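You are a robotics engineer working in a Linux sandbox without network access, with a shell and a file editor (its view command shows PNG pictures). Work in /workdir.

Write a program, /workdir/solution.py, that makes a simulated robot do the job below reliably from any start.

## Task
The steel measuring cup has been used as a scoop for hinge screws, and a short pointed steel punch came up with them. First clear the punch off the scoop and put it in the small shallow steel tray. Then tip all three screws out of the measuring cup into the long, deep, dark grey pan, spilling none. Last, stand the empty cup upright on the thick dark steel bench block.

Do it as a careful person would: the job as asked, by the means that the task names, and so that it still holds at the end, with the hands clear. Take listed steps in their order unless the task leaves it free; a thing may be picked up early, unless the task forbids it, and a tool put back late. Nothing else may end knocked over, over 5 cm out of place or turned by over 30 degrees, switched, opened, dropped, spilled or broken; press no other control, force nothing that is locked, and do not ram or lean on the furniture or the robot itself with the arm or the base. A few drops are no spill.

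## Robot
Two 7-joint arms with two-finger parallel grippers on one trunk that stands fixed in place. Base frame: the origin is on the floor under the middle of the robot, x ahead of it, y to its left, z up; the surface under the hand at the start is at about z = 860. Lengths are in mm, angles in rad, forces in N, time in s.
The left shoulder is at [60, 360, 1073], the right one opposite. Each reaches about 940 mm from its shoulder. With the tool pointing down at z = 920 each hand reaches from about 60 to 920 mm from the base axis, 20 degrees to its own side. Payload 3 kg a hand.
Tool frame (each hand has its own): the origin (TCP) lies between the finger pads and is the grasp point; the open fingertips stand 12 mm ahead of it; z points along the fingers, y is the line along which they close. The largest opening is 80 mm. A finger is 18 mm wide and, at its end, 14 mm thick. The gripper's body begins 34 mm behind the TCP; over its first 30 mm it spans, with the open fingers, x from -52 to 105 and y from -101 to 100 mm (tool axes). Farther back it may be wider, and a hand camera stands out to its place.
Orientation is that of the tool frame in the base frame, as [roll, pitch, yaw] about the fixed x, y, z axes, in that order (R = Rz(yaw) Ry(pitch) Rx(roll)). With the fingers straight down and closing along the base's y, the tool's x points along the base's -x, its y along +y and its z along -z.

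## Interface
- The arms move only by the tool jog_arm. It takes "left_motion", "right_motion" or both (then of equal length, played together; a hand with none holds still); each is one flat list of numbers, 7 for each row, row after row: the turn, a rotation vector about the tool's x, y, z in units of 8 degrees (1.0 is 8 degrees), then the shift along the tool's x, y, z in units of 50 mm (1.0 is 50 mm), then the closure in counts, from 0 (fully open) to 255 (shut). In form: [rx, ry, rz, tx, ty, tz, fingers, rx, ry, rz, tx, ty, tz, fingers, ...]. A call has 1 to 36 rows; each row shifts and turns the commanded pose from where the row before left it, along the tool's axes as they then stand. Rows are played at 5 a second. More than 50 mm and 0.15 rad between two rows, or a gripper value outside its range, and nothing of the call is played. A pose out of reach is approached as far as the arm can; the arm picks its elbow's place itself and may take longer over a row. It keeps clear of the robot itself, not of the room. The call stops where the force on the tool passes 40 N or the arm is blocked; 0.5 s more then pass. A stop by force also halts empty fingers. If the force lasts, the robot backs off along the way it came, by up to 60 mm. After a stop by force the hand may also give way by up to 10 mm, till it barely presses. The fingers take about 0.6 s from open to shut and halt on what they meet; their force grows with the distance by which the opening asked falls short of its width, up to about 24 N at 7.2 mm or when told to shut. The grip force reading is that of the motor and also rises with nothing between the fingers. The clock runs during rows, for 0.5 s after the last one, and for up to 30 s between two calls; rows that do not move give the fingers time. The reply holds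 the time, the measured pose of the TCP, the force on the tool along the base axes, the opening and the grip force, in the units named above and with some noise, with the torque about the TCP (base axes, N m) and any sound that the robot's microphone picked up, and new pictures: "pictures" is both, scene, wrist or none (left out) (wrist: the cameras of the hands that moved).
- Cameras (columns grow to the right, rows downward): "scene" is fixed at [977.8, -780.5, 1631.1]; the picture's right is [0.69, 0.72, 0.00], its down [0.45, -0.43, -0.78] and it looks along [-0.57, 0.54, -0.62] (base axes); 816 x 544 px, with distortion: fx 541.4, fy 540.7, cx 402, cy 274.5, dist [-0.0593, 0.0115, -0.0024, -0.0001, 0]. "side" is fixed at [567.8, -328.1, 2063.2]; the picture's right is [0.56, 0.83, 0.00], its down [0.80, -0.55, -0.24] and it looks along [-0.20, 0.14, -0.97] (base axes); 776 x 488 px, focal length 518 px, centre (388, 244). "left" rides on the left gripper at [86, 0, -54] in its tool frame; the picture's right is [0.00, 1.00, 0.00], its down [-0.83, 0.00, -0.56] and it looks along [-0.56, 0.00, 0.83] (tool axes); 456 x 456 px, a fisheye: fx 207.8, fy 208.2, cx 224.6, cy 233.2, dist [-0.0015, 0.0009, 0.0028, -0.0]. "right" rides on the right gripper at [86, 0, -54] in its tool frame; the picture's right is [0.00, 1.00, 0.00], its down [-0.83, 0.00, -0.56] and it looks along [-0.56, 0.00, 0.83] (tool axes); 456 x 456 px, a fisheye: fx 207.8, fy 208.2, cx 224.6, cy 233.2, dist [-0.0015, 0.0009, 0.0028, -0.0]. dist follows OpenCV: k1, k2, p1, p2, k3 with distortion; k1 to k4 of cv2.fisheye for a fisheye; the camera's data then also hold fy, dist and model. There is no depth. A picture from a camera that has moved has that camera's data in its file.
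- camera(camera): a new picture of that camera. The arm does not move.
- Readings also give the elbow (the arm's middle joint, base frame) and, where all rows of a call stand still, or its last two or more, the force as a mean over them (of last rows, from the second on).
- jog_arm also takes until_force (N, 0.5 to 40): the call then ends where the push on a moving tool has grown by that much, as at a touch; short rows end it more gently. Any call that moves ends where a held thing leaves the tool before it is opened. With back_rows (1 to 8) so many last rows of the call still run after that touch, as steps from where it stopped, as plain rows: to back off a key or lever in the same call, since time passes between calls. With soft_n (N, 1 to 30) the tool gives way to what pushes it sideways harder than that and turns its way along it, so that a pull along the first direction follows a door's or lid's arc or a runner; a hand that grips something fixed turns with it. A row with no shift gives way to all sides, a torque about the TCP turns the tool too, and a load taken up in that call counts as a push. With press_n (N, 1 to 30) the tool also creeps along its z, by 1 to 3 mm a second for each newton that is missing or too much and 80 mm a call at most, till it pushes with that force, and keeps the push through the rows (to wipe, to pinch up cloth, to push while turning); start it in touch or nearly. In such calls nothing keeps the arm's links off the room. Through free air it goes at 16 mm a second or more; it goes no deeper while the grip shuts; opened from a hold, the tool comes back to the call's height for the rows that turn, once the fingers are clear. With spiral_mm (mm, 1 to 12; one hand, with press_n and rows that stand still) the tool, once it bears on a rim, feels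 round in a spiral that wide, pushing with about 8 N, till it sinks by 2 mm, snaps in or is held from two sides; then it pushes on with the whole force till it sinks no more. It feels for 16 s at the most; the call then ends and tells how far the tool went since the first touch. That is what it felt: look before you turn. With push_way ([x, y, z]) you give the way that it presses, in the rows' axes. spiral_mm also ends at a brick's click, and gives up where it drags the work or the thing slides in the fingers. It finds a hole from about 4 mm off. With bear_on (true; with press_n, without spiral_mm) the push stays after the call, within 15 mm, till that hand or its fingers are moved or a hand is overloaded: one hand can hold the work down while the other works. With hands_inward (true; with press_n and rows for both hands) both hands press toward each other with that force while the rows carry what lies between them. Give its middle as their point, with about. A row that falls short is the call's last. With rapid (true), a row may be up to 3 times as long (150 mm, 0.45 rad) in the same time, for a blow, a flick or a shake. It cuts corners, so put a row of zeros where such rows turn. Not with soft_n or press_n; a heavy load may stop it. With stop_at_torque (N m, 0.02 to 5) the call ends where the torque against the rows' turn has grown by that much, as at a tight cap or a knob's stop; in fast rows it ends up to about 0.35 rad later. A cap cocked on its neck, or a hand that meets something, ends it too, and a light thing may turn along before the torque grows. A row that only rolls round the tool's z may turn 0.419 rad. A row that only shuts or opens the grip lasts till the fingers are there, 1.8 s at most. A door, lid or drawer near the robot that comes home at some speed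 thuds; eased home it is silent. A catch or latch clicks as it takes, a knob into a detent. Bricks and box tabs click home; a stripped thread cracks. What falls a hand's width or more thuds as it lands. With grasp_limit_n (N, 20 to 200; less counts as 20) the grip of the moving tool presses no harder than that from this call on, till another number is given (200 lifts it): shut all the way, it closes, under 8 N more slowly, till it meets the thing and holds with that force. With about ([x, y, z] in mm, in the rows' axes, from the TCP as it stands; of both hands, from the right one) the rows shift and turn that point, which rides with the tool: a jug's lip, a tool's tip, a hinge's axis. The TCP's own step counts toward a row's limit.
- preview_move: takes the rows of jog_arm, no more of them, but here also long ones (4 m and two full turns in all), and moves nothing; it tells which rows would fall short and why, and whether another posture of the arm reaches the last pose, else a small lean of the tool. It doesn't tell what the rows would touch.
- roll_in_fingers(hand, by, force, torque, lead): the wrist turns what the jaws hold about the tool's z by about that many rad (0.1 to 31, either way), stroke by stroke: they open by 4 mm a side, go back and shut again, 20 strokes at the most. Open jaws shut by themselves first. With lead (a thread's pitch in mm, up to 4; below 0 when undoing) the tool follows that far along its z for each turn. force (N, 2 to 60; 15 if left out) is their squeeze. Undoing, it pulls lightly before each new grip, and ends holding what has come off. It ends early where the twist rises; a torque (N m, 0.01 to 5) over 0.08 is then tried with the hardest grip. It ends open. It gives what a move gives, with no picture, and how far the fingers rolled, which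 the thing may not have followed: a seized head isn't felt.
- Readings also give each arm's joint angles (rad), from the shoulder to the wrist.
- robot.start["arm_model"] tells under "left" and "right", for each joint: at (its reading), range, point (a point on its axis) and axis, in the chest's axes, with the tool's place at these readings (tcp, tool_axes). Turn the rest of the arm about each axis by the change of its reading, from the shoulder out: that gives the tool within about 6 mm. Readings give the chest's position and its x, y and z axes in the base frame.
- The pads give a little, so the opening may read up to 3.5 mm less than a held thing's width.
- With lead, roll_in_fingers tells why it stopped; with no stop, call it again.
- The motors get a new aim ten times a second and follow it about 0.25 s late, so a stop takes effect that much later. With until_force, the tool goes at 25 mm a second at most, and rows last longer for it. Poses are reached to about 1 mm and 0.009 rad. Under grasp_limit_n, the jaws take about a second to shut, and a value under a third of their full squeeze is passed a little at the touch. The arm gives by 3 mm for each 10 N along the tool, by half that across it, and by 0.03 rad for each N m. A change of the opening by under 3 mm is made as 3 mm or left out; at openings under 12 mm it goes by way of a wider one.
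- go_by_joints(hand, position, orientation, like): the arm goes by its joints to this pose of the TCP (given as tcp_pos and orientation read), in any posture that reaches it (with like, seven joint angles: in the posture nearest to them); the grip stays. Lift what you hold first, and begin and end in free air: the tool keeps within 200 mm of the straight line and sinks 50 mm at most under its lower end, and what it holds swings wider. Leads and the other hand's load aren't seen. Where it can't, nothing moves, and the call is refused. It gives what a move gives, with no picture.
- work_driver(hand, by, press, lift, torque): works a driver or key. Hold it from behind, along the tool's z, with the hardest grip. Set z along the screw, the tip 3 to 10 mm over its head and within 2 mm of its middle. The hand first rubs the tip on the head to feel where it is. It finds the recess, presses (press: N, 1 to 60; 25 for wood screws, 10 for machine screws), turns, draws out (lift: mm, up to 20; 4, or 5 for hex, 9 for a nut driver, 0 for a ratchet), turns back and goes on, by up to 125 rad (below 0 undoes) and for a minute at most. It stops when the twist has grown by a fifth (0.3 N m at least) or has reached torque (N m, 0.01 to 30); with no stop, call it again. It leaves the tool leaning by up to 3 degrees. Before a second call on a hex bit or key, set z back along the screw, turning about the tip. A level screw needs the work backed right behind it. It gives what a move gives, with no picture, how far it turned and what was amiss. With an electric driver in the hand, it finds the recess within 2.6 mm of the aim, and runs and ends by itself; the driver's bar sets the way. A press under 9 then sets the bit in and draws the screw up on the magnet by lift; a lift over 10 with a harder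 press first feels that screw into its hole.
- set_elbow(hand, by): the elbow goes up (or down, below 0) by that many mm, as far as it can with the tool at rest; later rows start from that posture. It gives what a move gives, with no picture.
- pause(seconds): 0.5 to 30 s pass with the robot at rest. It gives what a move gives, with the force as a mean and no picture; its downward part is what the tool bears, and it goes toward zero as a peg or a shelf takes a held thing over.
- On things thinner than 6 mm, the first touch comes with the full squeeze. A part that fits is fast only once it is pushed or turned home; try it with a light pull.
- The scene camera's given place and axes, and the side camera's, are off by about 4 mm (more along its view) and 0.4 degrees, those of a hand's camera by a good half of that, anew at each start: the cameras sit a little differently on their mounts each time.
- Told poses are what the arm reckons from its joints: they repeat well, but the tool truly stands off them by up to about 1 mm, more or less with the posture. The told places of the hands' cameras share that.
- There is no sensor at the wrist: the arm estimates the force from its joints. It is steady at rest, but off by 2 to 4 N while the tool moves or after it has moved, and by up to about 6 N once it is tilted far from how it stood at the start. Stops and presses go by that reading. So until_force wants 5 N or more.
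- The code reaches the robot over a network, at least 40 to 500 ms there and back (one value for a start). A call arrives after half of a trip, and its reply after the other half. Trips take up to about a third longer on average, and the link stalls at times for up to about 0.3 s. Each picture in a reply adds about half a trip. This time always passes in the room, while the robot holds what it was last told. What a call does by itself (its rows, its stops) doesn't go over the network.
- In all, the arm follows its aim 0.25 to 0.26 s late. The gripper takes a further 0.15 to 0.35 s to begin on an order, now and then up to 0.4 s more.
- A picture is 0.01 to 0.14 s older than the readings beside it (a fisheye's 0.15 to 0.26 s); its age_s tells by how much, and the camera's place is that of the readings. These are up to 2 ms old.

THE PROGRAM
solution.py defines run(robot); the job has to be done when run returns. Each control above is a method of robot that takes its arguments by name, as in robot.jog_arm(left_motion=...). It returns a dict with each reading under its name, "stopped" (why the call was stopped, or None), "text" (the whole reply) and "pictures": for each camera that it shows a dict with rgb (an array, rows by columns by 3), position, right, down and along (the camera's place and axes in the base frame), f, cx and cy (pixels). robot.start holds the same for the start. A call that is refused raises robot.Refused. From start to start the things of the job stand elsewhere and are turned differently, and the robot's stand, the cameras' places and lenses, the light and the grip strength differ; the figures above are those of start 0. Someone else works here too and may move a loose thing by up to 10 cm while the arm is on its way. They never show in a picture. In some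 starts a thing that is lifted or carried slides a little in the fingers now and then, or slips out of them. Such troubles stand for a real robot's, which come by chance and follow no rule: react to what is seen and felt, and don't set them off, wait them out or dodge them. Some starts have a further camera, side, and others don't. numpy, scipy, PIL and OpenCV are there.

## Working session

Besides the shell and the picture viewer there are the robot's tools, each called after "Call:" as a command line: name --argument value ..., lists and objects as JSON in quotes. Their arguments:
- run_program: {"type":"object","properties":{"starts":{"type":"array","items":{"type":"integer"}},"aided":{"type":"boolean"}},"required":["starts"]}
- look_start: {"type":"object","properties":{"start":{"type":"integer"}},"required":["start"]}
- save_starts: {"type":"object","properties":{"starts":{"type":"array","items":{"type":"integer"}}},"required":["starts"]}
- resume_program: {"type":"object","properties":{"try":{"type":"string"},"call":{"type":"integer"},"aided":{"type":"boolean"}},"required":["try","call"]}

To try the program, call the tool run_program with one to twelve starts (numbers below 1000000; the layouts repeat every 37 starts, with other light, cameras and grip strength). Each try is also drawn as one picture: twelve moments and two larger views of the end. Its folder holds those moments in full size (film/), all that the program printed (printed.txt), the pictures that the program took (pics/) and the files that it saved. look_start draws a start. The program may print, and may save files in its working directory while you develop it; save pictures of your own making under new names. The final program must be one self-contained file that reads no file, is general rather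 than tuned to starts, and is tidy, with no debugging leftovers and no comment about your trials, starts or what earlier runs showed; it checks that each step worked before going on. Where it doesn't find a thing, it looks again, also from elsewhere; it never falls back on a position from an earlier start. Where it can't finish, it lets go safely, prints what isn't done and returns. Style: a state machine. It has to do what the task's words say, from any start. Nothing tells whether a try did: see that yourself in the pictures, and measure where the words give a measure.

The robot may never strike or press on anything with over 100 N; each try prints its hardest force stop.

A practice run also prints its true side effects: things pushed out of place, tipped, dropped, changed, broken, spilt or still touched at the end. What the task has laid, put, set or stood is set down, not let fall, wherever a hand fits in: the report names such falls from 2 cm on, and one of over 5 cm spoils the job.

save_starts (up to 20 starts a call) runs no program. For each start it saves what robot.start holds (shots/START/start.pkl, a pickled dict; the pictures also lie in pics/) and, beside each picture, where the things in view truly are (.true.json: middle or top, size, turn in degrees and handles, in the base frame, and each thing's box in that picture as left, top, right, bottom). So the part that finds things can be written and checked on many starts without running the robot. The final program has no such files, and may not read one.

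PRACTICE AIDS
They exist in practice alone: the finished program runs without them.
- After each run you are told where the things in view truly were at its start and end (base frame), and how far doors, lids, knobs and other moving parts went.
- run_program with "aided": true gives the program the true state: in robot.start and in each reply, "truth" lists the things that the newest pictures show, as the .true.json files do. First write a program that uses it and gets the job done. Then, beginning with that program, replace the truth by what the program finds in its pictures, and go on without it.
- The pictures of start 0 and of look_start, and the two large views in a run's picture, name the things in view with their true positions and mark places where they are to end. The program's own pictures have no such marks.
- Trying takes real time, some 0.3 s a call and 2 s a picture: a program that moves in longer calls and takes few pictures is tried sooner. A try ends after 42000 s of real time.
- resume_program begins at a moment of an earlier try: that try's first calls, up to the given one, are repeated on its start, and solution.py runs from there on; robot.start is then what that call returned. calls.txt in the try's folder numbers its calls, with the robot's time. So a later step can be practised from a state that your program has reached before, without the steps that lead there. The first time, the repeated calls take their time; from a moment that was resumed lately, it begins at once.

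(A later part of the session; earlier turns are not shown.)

Call:
run_program --starts '[1012,1013,1014,1015,1016,1017,1018,1019,1020,1021,1022,1023]'

```text
start 1012: the program ran to its end; ended at 215 s after 135 calls; force stops 0; side effects: none; picture: runs/023_start1012/film.png
truly, at the start (base frame, mm): centre punch middle [452.0, 249.0, 918.0], turned -91.0 degrees; screw tray middle [619.0, -89.0, 869.0], turned 0.0 degrees; measuring cup middle [450.0, 292.0, 886.0], turned 90.0 degrees; degreasing pan middle [357.0, -30.0, 895.0], turned -95.0 degrees; steel bench block middle [406.0, -447.0, 885.0], turned -76.0 degrees; locker box door stop middle [833.0, 208.0, 985.0], turned to 40.0 degrees (shut -45.0, open 60.0); left fixing tab middle [922.0, 170.0, 1125.0], turned to 50.0 degrees (shut 0.0, open 60.0); locker box door panel middle [685.0, 276.0, 870.0], turned -92.0 degrees; right fixing tab middle [922.0, -60.0, 1125.0], turned to 50.0 degrees (shut 0.0, open 60.0); spare locker key middle [610.0, 65.0, 862.0], turned -20.0 degrees; screwdriver middle [657.0, -206.0, 872.0], turned -10.0 degrees; steel offcut middle [575.0, -397.0, 866.0], turned -85.0 degrees
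truly, at the end (base frame, mm): centre punch middle [624.0, -94.0, 869.0], turned -125.0 degrees; screw tray middle [619.0, -89.0, 869.0], turned 0.0 degrees; measuring cup middle [371.0, -418.0, 936.0], turned 135.0 degrees; degreasing pan middle [357.0, -30.0, 895.0], turned -95.0 degrees; hinge screw middle [389.0, -23.0, 870.0], turned 118.0 degrees; hinge screw middle [321.0, 5.0, 870.0], turned 115.0 degrees; hinge screw middle [352.0, -1.0, 868.0], turned -79.0 degrees; steel bench block middle [406.0, -447.0, 885.0], turned -76.0 degrees; vice jaw middle [299.0, -850.0, 930.0], slid to 0.0 (shut 0.0, open 80.0); vice screw bar middle [225.0, -850.0, 906.0], turned to 0.0 degrees (shut 0.0, open 200.0)
truly, parts that move: locker box door stop turns from -45 (shut) to 60 (open) degrees: 40 at the start, 40 to 40 on the way, 40 at the end; left fixing tab turns from 0 (shut) to 60 (open) degrees: 50 at the start, 50 to 50 on the way, 50 at the end; right fixing tab turns from 0 (shut) to 60 (open) degrees: 50 at the start, 50 to 50 on the way, 50 at the end; locker box hinge turns from 0 (shut) to 95 (open) degrees: 0 at the start, 0 to 0 on the way, 0 at the end; vice jaw slides from 0 (shut) to 80 (open) mm: 0 at the start, 0 to 0 on the way, 0 at the end; vice screw bar turns from 0 (shut) to 200 (open) degrees: 0 at the start, 0 to 0 on the way, 0 at the end; locker box door lock barrel turns from 0 (shut) to 360 (open) degrees: -0 at the start, -0 to -0 on the way, -0 at the end
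TAKE_CUP: the left hand has lost what it held
The job is done.

start 1013: the program ran to its end; ended at 176 s after 96 calls; force stops 0; side effects: none; picture: runs/023_start1013/film.png
truly, at the start (base frame, mm): centre punch middle [401.0, 249.0, 918.0], turned -91.0 degrees; screw tray middle [564.0, -90.0, 869.0], turned 147.0 degrees; measuring cup middle [400.0, 292.0, 886.0], turned 90.0 degrees; degreasing pan middle [347.0, -73.0, 895.0], turned -124.0 degrees; steel bench block middle [487.0, -525.0, 885.0], turned 9.0 degrees; right fixing tab middle [872.0, -60.0, 1125.0], turned to 50.0 degrees (shut 0.0, open 60.0); locker box hinge middle [784.0, -55.0, 985.0], turned to 0.0 degrees (shut 0.0, open 95.0); screwdriver middle [607.0, -206.0, 872.0], turned -10.0 degrees; ball-peen hammer middle [674.0, -296.0, 873.0], turned -2.0 degrees; steel offcut middle [525.0, -397.0, 866.0], turned -85.0 degrees; spare locker key middle [560.0, 65.0, 862.0], turned -20.0 degrees; steel offcut middle [760.0, -420.0, 866.0], turned -60.0 degrees; locker box door stop middle [783.0, 208.0, 985.0], turned to 40.0 degrees (shut -45.0, open 60.0); left fixing tab middle [872.0, 170.0, 1125.0], turned to 50.0 degrees (shut 0.0, open 60.0); kinked steel strip middle [740.0, -478.0, 862.0], turned -90.0 degrees
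truly, at the end (base frame, mm): centre punch middle [569.0, -88.0, 869.0], turned -88.0 degrees; screw tray middle [564.0, -90.0, 869.0], turned 148.0 degrees; measuring cup middle [460.0, -490.0, 936.0], turned 121.0 degrees; degreasing pan middle [347.0, -73.0, 895.0], turned -123.0 degrees; hinge screw middle [373.0, -11.0, 868.0], turned 142.0 degrees; hinge screw middle [377.0, -45.0, 868.0], turned -70.0 degrees; hinge screw middle [380.0, -32.0, 867.0], turned 59.0 degrees; steel bench block middle [487.0, -525.0, 885.0], turned 9.0 degrees; vice jaw middle [250.0, -850.0, 930.0], slid to 0.0 (shut 0.0, open 80.0); vice screw bar middle [175.0, -850.0, 906.0], turned to 0.0 degrees (shut 0.0, open 200.0)
truly, parts that move: right fixing tab turns from 0 (shut) to 60 (open) degrees: 50 at the start, 50 to 50 on the way, 50 at the end; locker box hinge turns from 0 (shut) to 95 (open) degrees: 0 at the start, 0 to 0 on the way, 0 at the end; locker box door stop turns from -45 (shut) to 60 (open) degrees: 40 at the start, 40 to 40 on the way, 40 at the end; left fixing tab turns from 0 (shut) to 60 (open) degrees: 50 at the start, 50 to 50 on the way, 50 at the end; bent end of the strip turns from 0 (shut) to 60 (open) degrees: 35 at the start, 35 to 35 on the way, 35 at the end; bench grinder wheels turns from 0 (shut) to 180 (open) degrees: 0 at the start, 0 to 0 on the way, 0 at the end; vice jaw slides from 0 (shut) to 80 (open) mm: 0 at the start, 0 to 0 on the way, 0 at the end; vice screw bar turns from 0 (shut) to 200 (open) degrees: 0 at the start, 0 to 0 on the way, 0 at the end
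The job is done.

start 1014: the program ran to its end; ended at 163 s after 96 calls; force stops 0; side effects: none; picture: runs/023_start1014/film.png
truly, at the start (base frame, mm): centre punch middle [402.0, 249.0, 918.0], turned -91.0 degrees; screw tray middle [691.0, 9.0, 869.0], turned 82.0 degrees; measuring cup middle [400.0, 292.0, 886.0], turned 90.0 degrees; degreasing pan middle [344.0, -30.0, 895.0], turned 85.0 degrees; hinge screw middle [390.0, 262.0, 870.0], turned -90.0 degrees; hinge screw middle [390.0, 238.0, 870.0], turned -90.0 degrees; steel bench block middle [369.0, -528.0, 885.0], turned 106.0 degrees; left fixing tab middle [872.0, 170.0, 1125.0], turned to 50.0 degrees (shut 0.0, open 60.0); locker box door stop middle [783.0, 208.0, 985.0], turned to 40.0 degrees (shut -45.0, open 60.0); screwdriver middle [607.0, -206.0, 872.0], turned -10.0 degrees; spare locker key middle [560.0, 65.0, 862.0], turned -20.0 degrees; locker box door panel middle [635.0, 276.0, 870.0], turned -92.0 degrees; right fixing tab middle [872.0, -60.0, 1125.0], turned to 50.0 degrees (shut 0.0, open 60.0); locker box hinge middle [784.0, -55.0, 985.0], turned to 0.0 degrees (shut 0.0, open 95.0); steel offcut middle [525.0, -397.0, 866.0], turned -85.0 degrees
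truly, at the end (base frame, mm): centre punch middle [690.0, 3.0, 869.0], turned 139.0 degrees; screw tray middle [691.0, 9.0, 869.0], turned 82.0 degrees; measuring cup middle [346.0, -491.0, 936.0], turned 120.0 degrees; degreasing pan middle [344.0, -30.0, 895.0], turned 85.0 degrees; hinge screw middle [317.0, 56.0, 868.0], turned 21.0 degrees; hinge screw middle [343.0, 28.0, 868.0], turned 140.0 degrees; hinge screw middle [347.0, 48.0, 868.0], turned -178.0 degrees; steel bench block middle [369.0, -528.0, 885.0], turned 106.0 degrees; vice jaw middle [249.0, -850.0, 930.0], slid to 0.0 (shut 0.0, open 80.0); vice screw bar middle [175.0, -850.0, 906.0], turned to 0.0 degrees (shut 0.0, open 200.0)
truly, parts that move: left fixing tab turns from 0 (shut) to 60 (open) degrees: 50 at the start, 50 to 50 on the way, 50 at the end; locker box door stop turns from -45 (shut) to 60 (open) degrees: 40 at the start, 40 to 40 on the way, 40 at the end; right fixing tab turns from 0 (shut) to 60 (open) degrees: 50 at the start, 50 to 50 on the way, 50 at the end; locker box hinge turns from 0 (shut) to 95 (open) degrees: 0 at the start, 0 to 0 on the way, 0 at the end; bent end of the strip turns from 0 (shut) to 60 (open) degrees: 35 at the start, 35 to 35 on the way, 35 at the end; bench grinder wheels turns from 0 (shut) to 180 (open) degrees: 0 at the start, 0 to 0 on the way, 0 at the end; vice jaw slides from 0 (shut) to 80 (open) mm: 0 at the start, 0 to 0 on the way, 0 at the end; vice screw bar turns from 0 (shut) to 200 (open) degrees: 0 at the start, 0 to 0 on the way, 0 at the end
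The job is done.

start 1015: the program ran to its end; ended at 193 s after 116 calls; force stops 0; side effects: none; picture: runs/023_start1015/film.png
truly, at the start (base frame, mm): centre punch middle [451.0, 199.0, 918.0], turned -91.0 degrees; screw tray middle [672.0, -89.0, 869.0], turned -8.0 degrees; measuring cup middle [450.0, 242.0, 886.0], turned 90.0 degrees; degreasing pan middle [370.0, 1.0, 895.0], turned -107.0 degrees; steel bench block middle [441.0, -578.0, 885.0], turned 157.0 degrees; locker box door stop middle [833.0, 158.0, 985.0], turned to 40.0 degrees (shut -45.0, open 60.0); left fixing tab middle [922.0, 120.0, 1125.0], turned to 50.0 degrees (shut 0.0, open 60.0); screwdriver middle [657.0, -256.0, 872.0], turned -10.0 degrees; steel offcut middle [575.0, -447.0, 866.0], turned -85.0 degrees; spare locker key middle [610.0, 15.0, 862.0], turned -20.0 degrees; locker box door panel middle [685.0, 226.0, 870.0], turned -92.0 degrees
truly, at the end (base frame, mm): centre punch middle [679.0, -86.0, 869.0], turned -64.0 degrees; screw tray middle [672.0, -89.0, 869.0], turned -8.0 degrees; measuring cup middle [423.0, -626.0, 936.0], turned -105.0 degrees; degreasing pan middle [370.0, 1.0, 895.0], turned -107.0 degrees; steel bench block middle [441.0, -578.0, 885.0], turned 157.0 degrees; vice jaw middle [300.0, -900.0, 930.0], slid to 0.0 (shut 0.0, open 80.0); vice screw bar middle [225.0, -900.0, 906.0], turned to 0.0 degrees (shut 0.0, open 200.0)
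truly, parts that move: locker box door stop turns from -45 (shut) to 60 (open) degrees: 40 at the start, 40 to 40 on the way, 40 at the end; left fixing tab turns from 0 (shut) to 60 (open) degrees: 50 at the start, 50 to 50 on the way, 50 at the end; locker box hinge turns from 0 (shut) to 95 (open) degrees: 0 at the start, 0 to 0 on the way, 0 at the end; right fixing tab turns from 0 (shut) to 60 (open) degrees: 50 at the start, 50 to 50 on the way, 50 at the end; vice jaw slides from 0 (shut) to 80 (open) mm: 0 at the start, 0 to 0 on the way, 0 at the end; vice screw bar turns from 0 (shut) to 200 (open) degrees: 0 at the start, 0 to 0 on the way, 0 at the end; bench grinder switch turns from -7 (shut) to 7 (open) degrees: -7 at the start, -7 to -7 on the way, -7 at the end; bent end of the strip turns from 0 (shut) to 60 (open) degrees: 35 at the start, 35 to 35 on the way, 35 at the end
STAND_CUP: the left arm has no way there
The job is done.

start 1016: the program ran to its end; ended at 175 s after 95 calls; force stops 0; side effects: none; picture: runs/023_start1016/film.png
truly, at the start (base frame, mm): centre punch middle [401.0, 249.0, 918.0], turned -91.0 degrees; screw tray middle [639.0, -77.0, 869.0], turned -28.0 degrees; measuring cup middle [400.0, 292.0, 886.0], turned 90.0 degrees; degreasing pan middle [359.0, 35.0, 895.0], turned -174.0 degrees; hinge screw middle [390.0, 262.0, 870.0], turned -90.0 degrees; steel bench block middle [305.0, -487.0, 885.0], turned 80.0 degrees; right fixing tab middle [872.0, -60.0, 1125.0], turned to 50.0 degrees (shut 0.0, open 60.0); locker box door stop middle [783.0, 208.0, 985.0], turned to 40.0 degrees (shut -45.0, open 60.0); locker box door panel middle [635.0, 276.0, 870.0], turned -92.0 degrees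; left fixing tab middle [872.0, 170.0, 1125.0], turned to 50.0 degrees (shut 0.0, open 60.0); spare locker key middle [560.0, 65.0, 862.0], turned -20.0 degrees; locker box hinge middle [784.0, -55.0, 985.0], turned to 0.0 degrees (shut 0.0, open 95.0); screwdriver middle [607.0, -206.0, 872.0], turned -10.0 degrees
truly, at the end (base frame, mm): centre punch middle [645.0, -77.0, 869.0], turned -85.0 degrees; screw tray middle [639.0, -77.0, 869.0], turned -28.0 degrees; measuring cup middle [303.0, -442.0, 936.0], turned 90.0 degrees; degreasing pan middle [359.0, 35.0, 895.0], turned -174.0 degrees; hinge screw middle [387.0, 59.0, 868.0], turned -153.0 degrees; hinge screw middle [447.0, 66.0, 870.0], turned 145.0 degrees; hinge screw middle [444.0, 43.0, 868.0], turned -12.0 degrees; steel bench block middle [305.0, -487.0, 885.0], turned 80.0 degrees; vice jaw middle [250.0, -850.0, 930.0], slid to 0.0 (shut 0.0, open 80.0); vice screw bar middle [175.0, -850.0, 906.0], turned to 0.0 degrees (shut 0.0, open 200.0)
truly, parts that move: right fixing tab turns from 0 (shut) to 60 (open) degrees: 50 at the start, 50 to 50 on the way, 50 at the end; locker box door stop turns from -45 (shut) to 60 (open) degrees: 40 at the start, 40 to 40 on the way, 40 at the end; left fixing tab turns from 0 (shut) to 60 (open) degrees: 50 at the start, 50 to 50 on the way, 50 at the end; locker box hinge turns from 0 (shut) to 95 (open) degrees: 0 at the start, 0 to 0 on the way, 0 at the end; bent end of the strip turns from 0 (shut) to 60 (open) degrees: 35 at the start, 35 to 35 on the way, 35 at the end; bench grinder wheels turns from 0 (shut) to 180 (open) degrees: 0 at the start, 0 to 0 on the way, 0 at the end; vice jaw slides from 0 (shut) to 80 (open) mm: 0 at the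 start, 0 to 0 on the way, 0 at the end; vice screw bar turns from 0 (shut) to 200 (open) degrees: 0 at the start, 0 to 0 on the way, 0 at the end
The job is done.

start 1017: the program ran to its end; ended at 175 s after 95 calls; force stops 0; side effects: none; picture: runs/023_start1017/film.png
truly, at the start (base frame, mm): centre punch middle [401.0, 299.0, 918.0], turned -91.0 degrees; screw tray middle [612.0, 28.0, 869.0], turned -165.0 degrees; measuring cup middle [400.0, 342.0, 886.0], turned 90.0 degrees; degreasing pan middle [337.0, 5.0, 895.0], turned 109.0 degrees; hinge screw middle [390.0, 312.0, 870.0], turned -90.0 degrees; hinge screw middle [390.0, 288.0, 870.0], turned -90.0 degrees; hinge screw middle [412.0, 300.0, 870.0], turned -90.0 degrees; steel bench block middle [458.0, -492.0, 885.0], turned 66.0 degrees; left fixing tab middle [872.0, 220.0, 1125.0], turned to 50.0 degrees (shut 0.0, open 60.0); locker box door stop middle [783.0, 258.0, 985.0], turned to 40.0 degrees (shut -45.0, open 60.0); locker box door panel middle [635.0, 326.0, 870.0], turned -92.0 degrees; screwdriver middle [607.0, -156.0, 872.0], turned -10.0 degrees; right fixing tab middle [872.0, -10.0, 1125.0], turned to 50.0 degrees (shut 0.0, open 60.0); steel offcut middle [525.0, -347.0, 866.0], turned -85.0 degrees; locker box door lock barrel middle [619.0, 458.0, 870.0], turned to -0.0 degrees (shut 0.0, open 360.0); spare locker key middle [560.0, 115.0, 862.0], turned -20.0 degrees
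truly, at the end (base frame, mm): centre punch middle [611.0, 28.0, 869.0], turned 70.0 degrees; screw tray middle [612.0, 28.0, 869.0], turned -165.0 degrees; measuring cup middle [430.0, -467.0, 936.0], turned 135.0 degrees; degreasing pan middle [337.0, 5.0, 895.0], turned 109.0 degrees; hinge screw middle [337.0, 42.0, 868.0], turned -129.0 degrees; hinge screw middle [324.0, 107.0, 870.0], turned 175.0 degrees; hinge screw middle [271.0, 87.0, 867.0], turned 103.0 degrees; steel bench block middle [458.0, -492.0, 885.0], turned 66.0 degrees; vice jaw middle [250.0, -800.0, 930.0], slid to 0.0 (shut 0.0, open 80.0); vice screw bar middle [175.0, -800.0, 906.0], turned to 0.0 degrees (shut 0.0, open 200.0)
truly, parts that move: left fixing tab turns from 0 (shut) to 60 (open) degrees: 50 at the start, 50 to 50 on the way, 50 at the end; locker box door stop turns from -45 (shut) to 60 (open) degrees: 40 at the start, 40 to 40 on the way, 40 at the end; right fixing tab turns from 0 (shut) to 60 (open) degrees: 50 at the start, 50 to 50 on the way, 50 at the end; locker box door lock barrel turns from 0 (shut) to 360 (open) degrees: -0 at the start, -0 to -0 on the way, -0 at the end; locker box hinge turns from 0 (shut) to 95 (open) degrees: 0 at the start, 0 to 0 on the way, 0 at the end; bench grinder wheels turns from 0 (shut) to 180 (open) degrees: 0 at the start, 0 to 0 on the way, 0 at the end; bent end of the strip turns from 0 (shut) to 60 (open) degrees: 35 at the start, 35 to 35 on the way, 35 at the end; vice jaw slides from 0 (shut) to 80 (open) mm: 0 at the start, 0 to 0 on the way, 0 at the end
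The job is done.

start 1018: the program ran to its end; ended at 166 s after 93 calls; force stops 0; side effects: none; picture: runs/023_start1018/film.png
truly, at the start (base frame, mm): centre punch middle [401.0, 299.0, 918.0], turned -91.0 degrees; screw tray middle [674.0, 28.0, 869.0], turned 71.0 degrees; measuring cup middle [400.0, 342.0, 886.0], turned 90.0 degrees; degreasing pan middle [329.0, -25.0, 895.0], turned -80.0 degrees; hinge screw middle [390.0, 312.0, 870.0], turned -90.0 degrees; steel bench block middle [320.0, -278.0, 885.0], turned 161.0 degrees; left fixing tab middle [872.0, 220.0, 1125.0], turned to 50.0 degrees (shut 0.0, open 60.0); locker box door stop middle [783.0, 258.0, 985.0], turned to 40.0 degrees (shut -45.0, open 60.0); right fixing tab middle [872.0, -10.0, 1125.0], turned to 50.0 degrees (shut 0.0, open 60.0); screwdriver middle [607.0, -156.0, 872.0], turned -10.0 degrees; locker box hinge middle [784.0, -5.0, 985.0], turned to 0.0 degrees (shut 0.0, open 95.0)
truly, at the end (base frame, mm): centre punch middle [667.0, 26.0, 869.0], turned 127.0 degrees; screw tray middle [674.0, 28.0, 869.0], turned 71.0 degrees; measuring cup middle [352.0, -252.0, 936.0], turned 45.0 degrees; degreasing pan middle [329.0, -25.0, 895.0], turned -80.0 degrees; hinge screw middle [333.0, -13.0, 868.0], turned -9.0 degrees; hinge screw middle [364.0, 19.0, 868.0], turned 179.0 degrees; hinge screw middle [363.0, 4.0, 868.0], turned -128.0 degrees; steel bench block middle [320.0, -278.0, 885.0], turned 161.0 degrees; vice jaw middle [250.0, -800.0, 930.0], slid to 0.0 (shut 0.0, open 80.0); vice screw bar middle [175.0, -800.0, 906.0], turned to 0.0 degrees (shut 0.0, open 200.0)
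truly, parts that move: left fixing tab turns from 0 (shut) to 60 (open) degrees: 50 at the start, 50 to 50 on the way, 50 at the end; locker box door stop turns from -45 (shut) to 60 (open) degrees: 40 at the start, 40 to 40 on the way, 40 at the end; right fixing tab turns from 0 (shut) to 60 (open) degrees: 50 at the start, 50 to 50 on the way, 50 at the end; locker box hinge turns from 0 (shut) to 95 (open) degrees: 0 at the start, 0 to 0 on the way, 0 at the end; bench grinder wheels turns from 0 (shut) to 180 (open) degrees: 0 at the start, 0 to 0 on the way, 0 at the end; bent end of the strip turns from 0 (shut) to 60 (open) degrees: 35 at the start, 35 to 35 on the way, 35 at the end; vice jaw slides from 0 (shut) to 80 (open) mm: 0 at the start, 0 to 0 on the way, 0 at the end; vice screw bar turns from 0 (shut) to 200 (open) degrees: 0 at the start, 0 to 0 on the way, 0 at the end
The job is done.

start 1019: the program ran to its end; ended at 154 s after 95 calls; force stops 0; side effects: none; picture: runs/023_start1019/film.png
truly, at the start (base frame, mm): centre punch middle [402.0, 249.0, 918.0], turned -91.0 degrees; screw tray middle [684.0, -78.0, 869.0], turned 108.0 degrees; measuring cup middle [400.0, 292.0, 886.0], turned 90.0 degrees; degreasing pan middle [395.0, -14.0, 895.0], turned 73.0 degrees; hinge screw middle [390.0, 262.0, 870.0], turned -90.0 degrees; hinge screw middle [412.0, 250.0, 870.0], turned -90.0 degrees; steel bench block middle [306.0, -421.0, 885.0], turned -171.0 degrees; right fixing tab middle [872.0, -60.0, 1125.0], turned to 50.0 degrees (shut 0.0, open 60.0); left fixing tab middle [872.0, 170.0, 1125.0], turned to 50.0 degrees (shut 0.0, open 60.0); locker box hinge middle [784.0, -55.0, 985.0], turned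 to 0.0 degrees (shut 0.0, open 95.0); locker box door stop middle [783.0, 208.0, 985.0], turned to 40.0 degrees (shut -45.0, open 60.0); screwdriver middle [607.0, -206.0, 872.0], turned -10.0 degrees; ball-peen hammer middle [674.0, -296.0, 873.0], turned -2.0 degrees; locker box door panel middle [635.0, 276.0, 870.0], turned -92.0 degrees; steel offcut middle [525.0, -397.0, 866.0], turned -85.0 degrees; steel offcut middle [760.0, -420.0, 866.0], turned -60.0 degrees
truly, at the end (base frame, mm): centre punch middle [689.0, -84.0, 869.0], turned -128.0 degrees; screw tray middle [684.0, -78.0, 869.0], turned 108.0 degrees; measuring cup middle [329.0, -397.0, 936.0], turned 45.0 degrees; degreasing pan middle [395.0, -14.0, 895.0], turned 73.0 degrees; hinge screw middle [446.0, 10.0, 867.0], turned 70.0 degrees; hinge screw middle [412.0, 53.0, 868.0], turned -56.0 degrees; hinge screw middle [417.0, 71.0, 868.0], turned -160.0 degrees; steel bench block middle [306.0, -421.0, 885.0], turned -171.0 degrees; vice jaw middle [249.0, -850.0, 930.0], slid to 0.0 (shut 0.0, open 80.0); vice screw bar middle [175.0, -850.0, 906.0], turned to 0.0 degrees (shut 0.0, open 200.0)
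truly, parts that move: right fixing tab turns from 0 (shut) to 60 (open) degrees: 50 at the start, 50 to 50 on the way, 50 at the end; left fixing tab turns from 0 (shut) to 60 (open) degrees: 50 at the start, 50 to 50 on the way, 50 at the end; locker box hinge turns from 0 (shut) to 95 (open) degrees: 0 at the start, 0 to 0 on the way, 0 at the end; locker box door stop turns from -45 (shut) to 60 (open) degrees: 40 at the start, 40 to 40 on the way, 40 at the end; bent end of the strip turns from 0 (shut) to 60 (open) degrees: 35 at the start, 35 to 35 on the way, 35 at the end; bench grinder wheels turns from 0 (shut) to 180 (open) degrees: 0 at the start, 0 to 0 on the way, 0 at the end; vice jaw slides from 0 (shut) to 80 (open) mm: 0 at the start, 0 to 0 on the way, 0 at the end; vice screw bar turns from 0 (shut) to 200 (open) degrees: 0 at the start, 0 to 0 on the way, 0 at the end
The job is done.

start 1020: the program ran to its end; ended at 188 s after 95 calls; force stops 0; side effects: none; picture: runs/023_start1020/film.png
truly, at the start (base frame, mm): centre punch middle [402.0, 299.0, 918.0], turned -91.0 degrees; screw tray middle [670.0, -50.0, 869.0], turned 14.0 degrees; measuring cup middle [400.0, 342.0, 886.0], turned 90.0 degrees; degreasing pan middle [358.0, 103.0, 895.0], turned 114.0 degrees; hinge screw middle [390.0, 312.0, 870.0], turned -90.0 degrees; hinge screw middle [412.0, 300.0, 870.0], turned -90.0 degrees; steel bench block middle [353.0, -378.0, 885.0], turned -152.0 degrees; left fixing tab middle [873.0, 220.0, 1125.0], turned to 50.0 degrees (shut 0.0, open 60.0); locker box door stop middle [783.0, 258.0, 985.0], turned to 40.0 degrees (shut -45.0, open 60.0); screwdriver middle [607.0, -156.0, 872.0], turned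 -10.0 degrees; locker box door panel middle [636.0, 326.0, 870.0], turned -92.0 degrees
truly, at the end (base frame, mm): centre punch middle [665.0, -49.0, 869.0], turned 69.0 degrees; screw tray middle [670.0, -50.0, 869.0], turned 14.0 degrees; measuring cup middle [327.0, -353.0, 936.0], turned 136.0 degrees; degreasing pan middle [358.0, 103.0, 895.0], turned 114.0 degrees; hinge screw middle [380.0, 152.0, 868.0], turned -113.0 degrees; hinge screw middle [383.0, 140.0, 867.0], turned 145.0 degrees; hinge screw middle [331.0, 96.0, 868.0], turned -178.0 degrees; steel bench block middle [353.0, -378.0, 885.0], turned -152.0 degrees; vice jaw middle [249.0, -800.0, 930.0], slid to 0.0 (shut 0.0, open 80.0); vice screw bar middle [175.0, -800.0, 906.0], turned to 0.0 degrees (shut 0.0, open 200.0)
truly, parts that move: left fixing tab turns from 0 (shut) to 60 (open) degrees: 50 at the start, 50 to 50 on the way, 50 at the end; locker box door stop turns from -45 (shut) to 60 (open) degrees: 40 at the start, 40 to 40 on the way, 40 at the end; right fixing tab turns from 0 (shut) to 60 (open) degrees: 50 at the start, 50 to 50 on the way, 50 at the end; locker box hinge turns from 0 (shut) to 95 (open) degrees: 0 at the start, 0 to 0 on the way, 0 at the end; bench grinder wheels turns from 0 (shut) to 180 (open) degrees: 0 at the start, 0 to 0 on the way, 0 at the end; bent end of the strip turns from 0 (shut) to 60 (open) degrees: 35 at the start, 35 to 35 on the way, 35 at the end; vice jaw slides from 0 (shut) to 80 (open) mm: 0 at the start, 0 to 0 on the way, 0 at the end; vice screw bar turns from 0 (shut) to 200 (open) degrees: 0 at the start, 0 to 0 on the way, 0 at the end
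The job is done.

start 1021: the program ran to its end; ended at 202 s after 112 calls; force stops 0; side effects: none; picture: runs/023_start1021/film.png
truly, at the start (base frame, mm): centre punch middle [602.0, 349.0, 918.0], turned -91.0 degrees; screw tray middle [856.0, 19.0, 869.0], turned 64.0 degrees; measuring cup middle [600.0, 392.0, 886.0], turned 90.0 degrees; degreasing pan middle [620.0, 158.0, 895.0], turned -105.0 degrees; steel bench block middle [568.0, -353.0, 885.0], turned -69.0 degrees; screwdriver middle [807.0, -106.0, 872.0], turned -10.0 degrees
truly, at the end (base frame, mm): centre punch middle [858.0, 20.0, 869.0], turned -60.0 degrees; screw tray middle [856.0, 19.0, 869.0], turned 64.0 degrees; measuring cup middle [523.0, -345.0, 936.0], turned 166.0 degrees; degreasing pan middle [620.0, 158.0, 895.0], turned -105.0 degrees; hinge screw middle [635.0, 244.0, 868.0], turned -59.0 degrees; hinge screw middle [654.0, 229.0, 870.0], turned -31.0 degrees; hinge screw middle [608.0, 198.0, 868.0], turned -103.0 degrees; steel bench block middle [568.0, -353.0, 885.0], turned -69.0 degrees; vice screw bar middle [375.0, -750.0, 906.0], turned to 0.0 degrees (shut 0.0, open 200.0); vice jaw middle [449.0, -750.0, 930.0], slid to 0.0 (shut 0.0, open 80.0)
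truly, parts that move: vice jaw slides from 0 (shut) to 80 (open) mm: 0 at the start, 0 to 0 on the way, 0 at the end; vice screw bar turns from 0 (shut) to 200 (open) degrees: 0 at the start, 0 to 0 on the way, 0 at the end; locker box door stop turns from -45 (shut) to 60 (open) degrees: 40 at the start, 40 to 40 on the way, 40 at the end; left fixing tab turns from 0 (shut) to 60 (open) degrees: 50 at the start, 50 to 50 on the way, 50 at the end; locker box door lock barrel turns from 0 (shut) to 360 (open) degrees: -0 at the start, -0 to -0 on the way, -0 at the end; locker box hinge turns from 0 (shut) to 95 (open) degrees: 0 at the start, 0 to 0 on the way, 0 at the end; right fixing tab turns from 0 (shut) to 60 (open) degrees: 50 at the start, 50 to 50 on the way, 50 at the end
STAND_CUP: the left hand has lost what it held
The job is done.

start 1022: the program ran to its end; ended at 181 s after 95 calls; force stops 0; side effects: none; picture: runs/023_start1022/film.png
truly, at the start (base frame, mm): centre punch middle [351.0, 299.0, 918.0], turned -91.0 degrees; screw tray middle [495.0, -25.0, 869.0], turned 71.0 degrees; measuring cup middle [350.0, 342.0, 886.0], turned 90.0 degrees; degreasing pan middle [252.0, -34.0, 895.0], turned -81.0 degrees; hinge screw middle [340.0, 312.0, 870.0], turned -90.0 degrees; hinge screw middle [340.0, 288.0, 870.0], turned -90.0 degrees; steel bench block middle [326.0, -341.0, 885.0], turned -76.0 degrees; right fixing tab middle [822.0, -10.0, 1125.0], turned to 50.0 degrees (shut 0.0, open 60.0); left fixing tab middle [822.0, 220.0, 1125.0], turned to 50.0 degrees (shut 0.0, open 60.0); locker box hinge middle [734.0, -5.0, 985.0], turned to 0.0 degrees (shut 0.0, open 95.0); locker box door stop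 middle [733.0, 258.0, 985.0], turned to 40.0 degrees (shut -45.0, open 60.0); ball-peen hammer middle [624.0, -246.0, 873.0], turned -2.0 degrees; screwdriver middle [557.0, -156.0, 872.0], turned -10.0 degrees; locker box door panel middle [585.0, 326.0, 870.0], turned -92.0 degrees; steel offcut middle [710.0, -370.0, 866.0], turned -60.0 degrees; steel offcut middle [475.0, -347.0, 866.0], turned -85.0 degrees
truly, at the end (base frame, mm): centre punch middle [489.0, -28.0, 869.0], turned 127.0 degrees; screw tray middle [495.0, -25.0, 869.0], turned 71.0 degrees; measuring cup middle [324.0, -296.0, 936.0], turned 90.0 degrees; degreasing pan middle [252.0, -34.0, 895.0], turned -81.0 degrees; hinge screw middle [237.0, -66.0, 868.0], turned 18.0 degrees; hinge screw middle [242.0, -85.0, 868.0], turned -93.0 degrees; hinge screw middle [278.0, -48.0, 868.0], turned 141.0 degrees; steel bench block middle [326.0, -341.0, 885.0], turned -76.0 degrees; vice jaw middle [200.0, -800.0, 930.0], slid to 0.0 (shut 0.0, open 80.0); vice screw bar middle [125.0, -800.0, 906.0], turned to 0.0 degrees (shut 0.0, open 200.0); locker box door panel middle [585.0, 326.0, 870.0], turned -92.0 degrees; wire brush middle [535.0, -710.0, 880.0], turned -86.0 degrees
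truly, parts that move: right fixing tab turns from 0 (shut) to 60 (open) degrees: 50 at the start, 50 to 50 on the way, 50 at the end; left fixing tab turns from 0 (shut) to 60 (open) degrees: 50 at the start, 50 to 50 on the way, 50 at the end; locker box hinge turns from 0 (shut) to 95 (open) degrees: 0 at the start, 0 to 0 on the way, 0 at the end; locker box door stop turns from -45 (shut) to 60 (open) degrees: 40 at the start, 40 to 40 on the way, 40 at the end; bench grinder wheels turns from 0 (shut) to 180 (open) degrees: 0 at the start, 0 to 0 on the way, 0 at the end; bent end of the strip turns from 0 (shut) to 60 (open) degrees: 35 at the start, 35 to 35 on the way, 35 at the end; vice jaw slides from 0 (shut) to 80 (open) mm: 0 at the start, 0 to 0 on the way, 0 at the end; vice screw bar turns from 0 (shut) to 200 (open) degrees: 0 at the start, 0 to 0 on the way, 0 at the end
The job is done.

start 1023: the program ran to its end; ended at 188 s after 119 calls; force stops 0; side effects: none; picture: runs/023_start1023/film.png
truly, at the start (base frame, mm): centre punch middle [451.0, 99.0, 918.0], turned -91.0 degrees; screw tray middle [717.0, -127.0, 869.0], turned -116.0 degrees; measuring cup middle [450.0, 142.0, 886.0], turned 90.0 degrees; degreasing pan middle [395.0, -174.0, 895.0], turned 4.0 degrees; hinge screw middle [440.0, 88.0, 870.0], turned -90.0 degrees; steel bench block middle [416.0, -638.0, 885.0], turned 49.0 degrees; locker box door stop middle [833.0, 58.0, 985.0], turned to 40.0 degrees (shut -45.0, open 60.0); left fixing tab middle [922.0, 20.0, 1125.0], turned to 50.0 degrees (shut 0.0, open 60.0); locker box door panel middle [685.0, 126.0, 870.0], turned -92.0 degrees; spare locker key middle [610.0, -85.0,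 862.0], turned -20.0 degrees; locker box hinge middle [834.0, -205.0, 985.0], turned to 0.0 degrees (shut 0.0, open 95.0)
truly, at the end (base frame, mm): centre punch middle [722.0, -128.0, 869.0], turned -61.0 degrees; screw tray middle [717.0, -127.0, 869.0], turned -116.0 degrees; measuring cup middle [414.0, -593.0, 936.0], turned 89.0 degrees; degreasing pan middle [395.0, -174.0, 895.0], turned 4.0 degrees; hinge screw middle [402.0, -212.0, 870.0], turned 120.0 degrees; hinge screw middle [377.0, -201.0, 868.0], turned -20.0 degrees; hinge screw middle [496.0, -200.0, 867.0], turned 58.0 degrees; steel bench block middle [416.0, -638.0, 885.0], turned 49.0 degrees
truly, parts that move: locker box door stop turns from -45 (shut) to 60 (open) degrees: 40 at the start, 40 to 40 on the way, 40 at the end; left fixing tab turns from 0 (shut) to 60 (open) degrees: 50 at the start, 50 to 50 on the way, 50 at the end; locker box hinge turns from 0 (shut) to 95 (open) degrees: 0 at the start, 0 to 0 on the way, 0 at the end; right fixing tab turns from 0 (shut) to 60 (open) degrees: 50 at the start, 50 to 50 on the way, 50 at the end; locker box door lock barrel turns from 0 (shut) to 360 (open) degrees: -0 at the start, -0 to -0 on the way, -0 at the end; bent end of the strip turns from 0 (shut) to 60 (open) degrees: 35 at the start, 35 to 35 on the way, 35 at the end; vice jaw slides from 0 (shut) to 80 (open) mm: 0 at the start, 0 to 0 on the way, 0 at the end
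TIP_CUP: the left arm has no way there
The job is done.
```

```bash
cd /workdir && ls runs/023_start1015/pics | tail -4; python - <<'E'
import cv2,glob,numpy as np
ims=[]
for n in (1015,1021):
    f=sorted(glob.glob(f'/workdir/runs/023_start{n}/pics/*.png'))[-1]
    im=cv2.imread(f).astype(float); im=255*(im/np.percentile(im,98)).clip(0,1)**0.6
    ims.append(cv2.resize(im[70:370,75:375],None,fx=2,fy=2,interpolation=cv2.INTER_CUBIC))
cv2.imwrite('/tmp/a.png',np.hstack(ims))
E
```

```text
134_right.json
134_right.png
136_right.json
136_right.png[ WARN:0@0.090] global loadsave.cpp:1063 imwrite_ Unsupported depth image for selected encoder is fallbacked to CV_8U.
```

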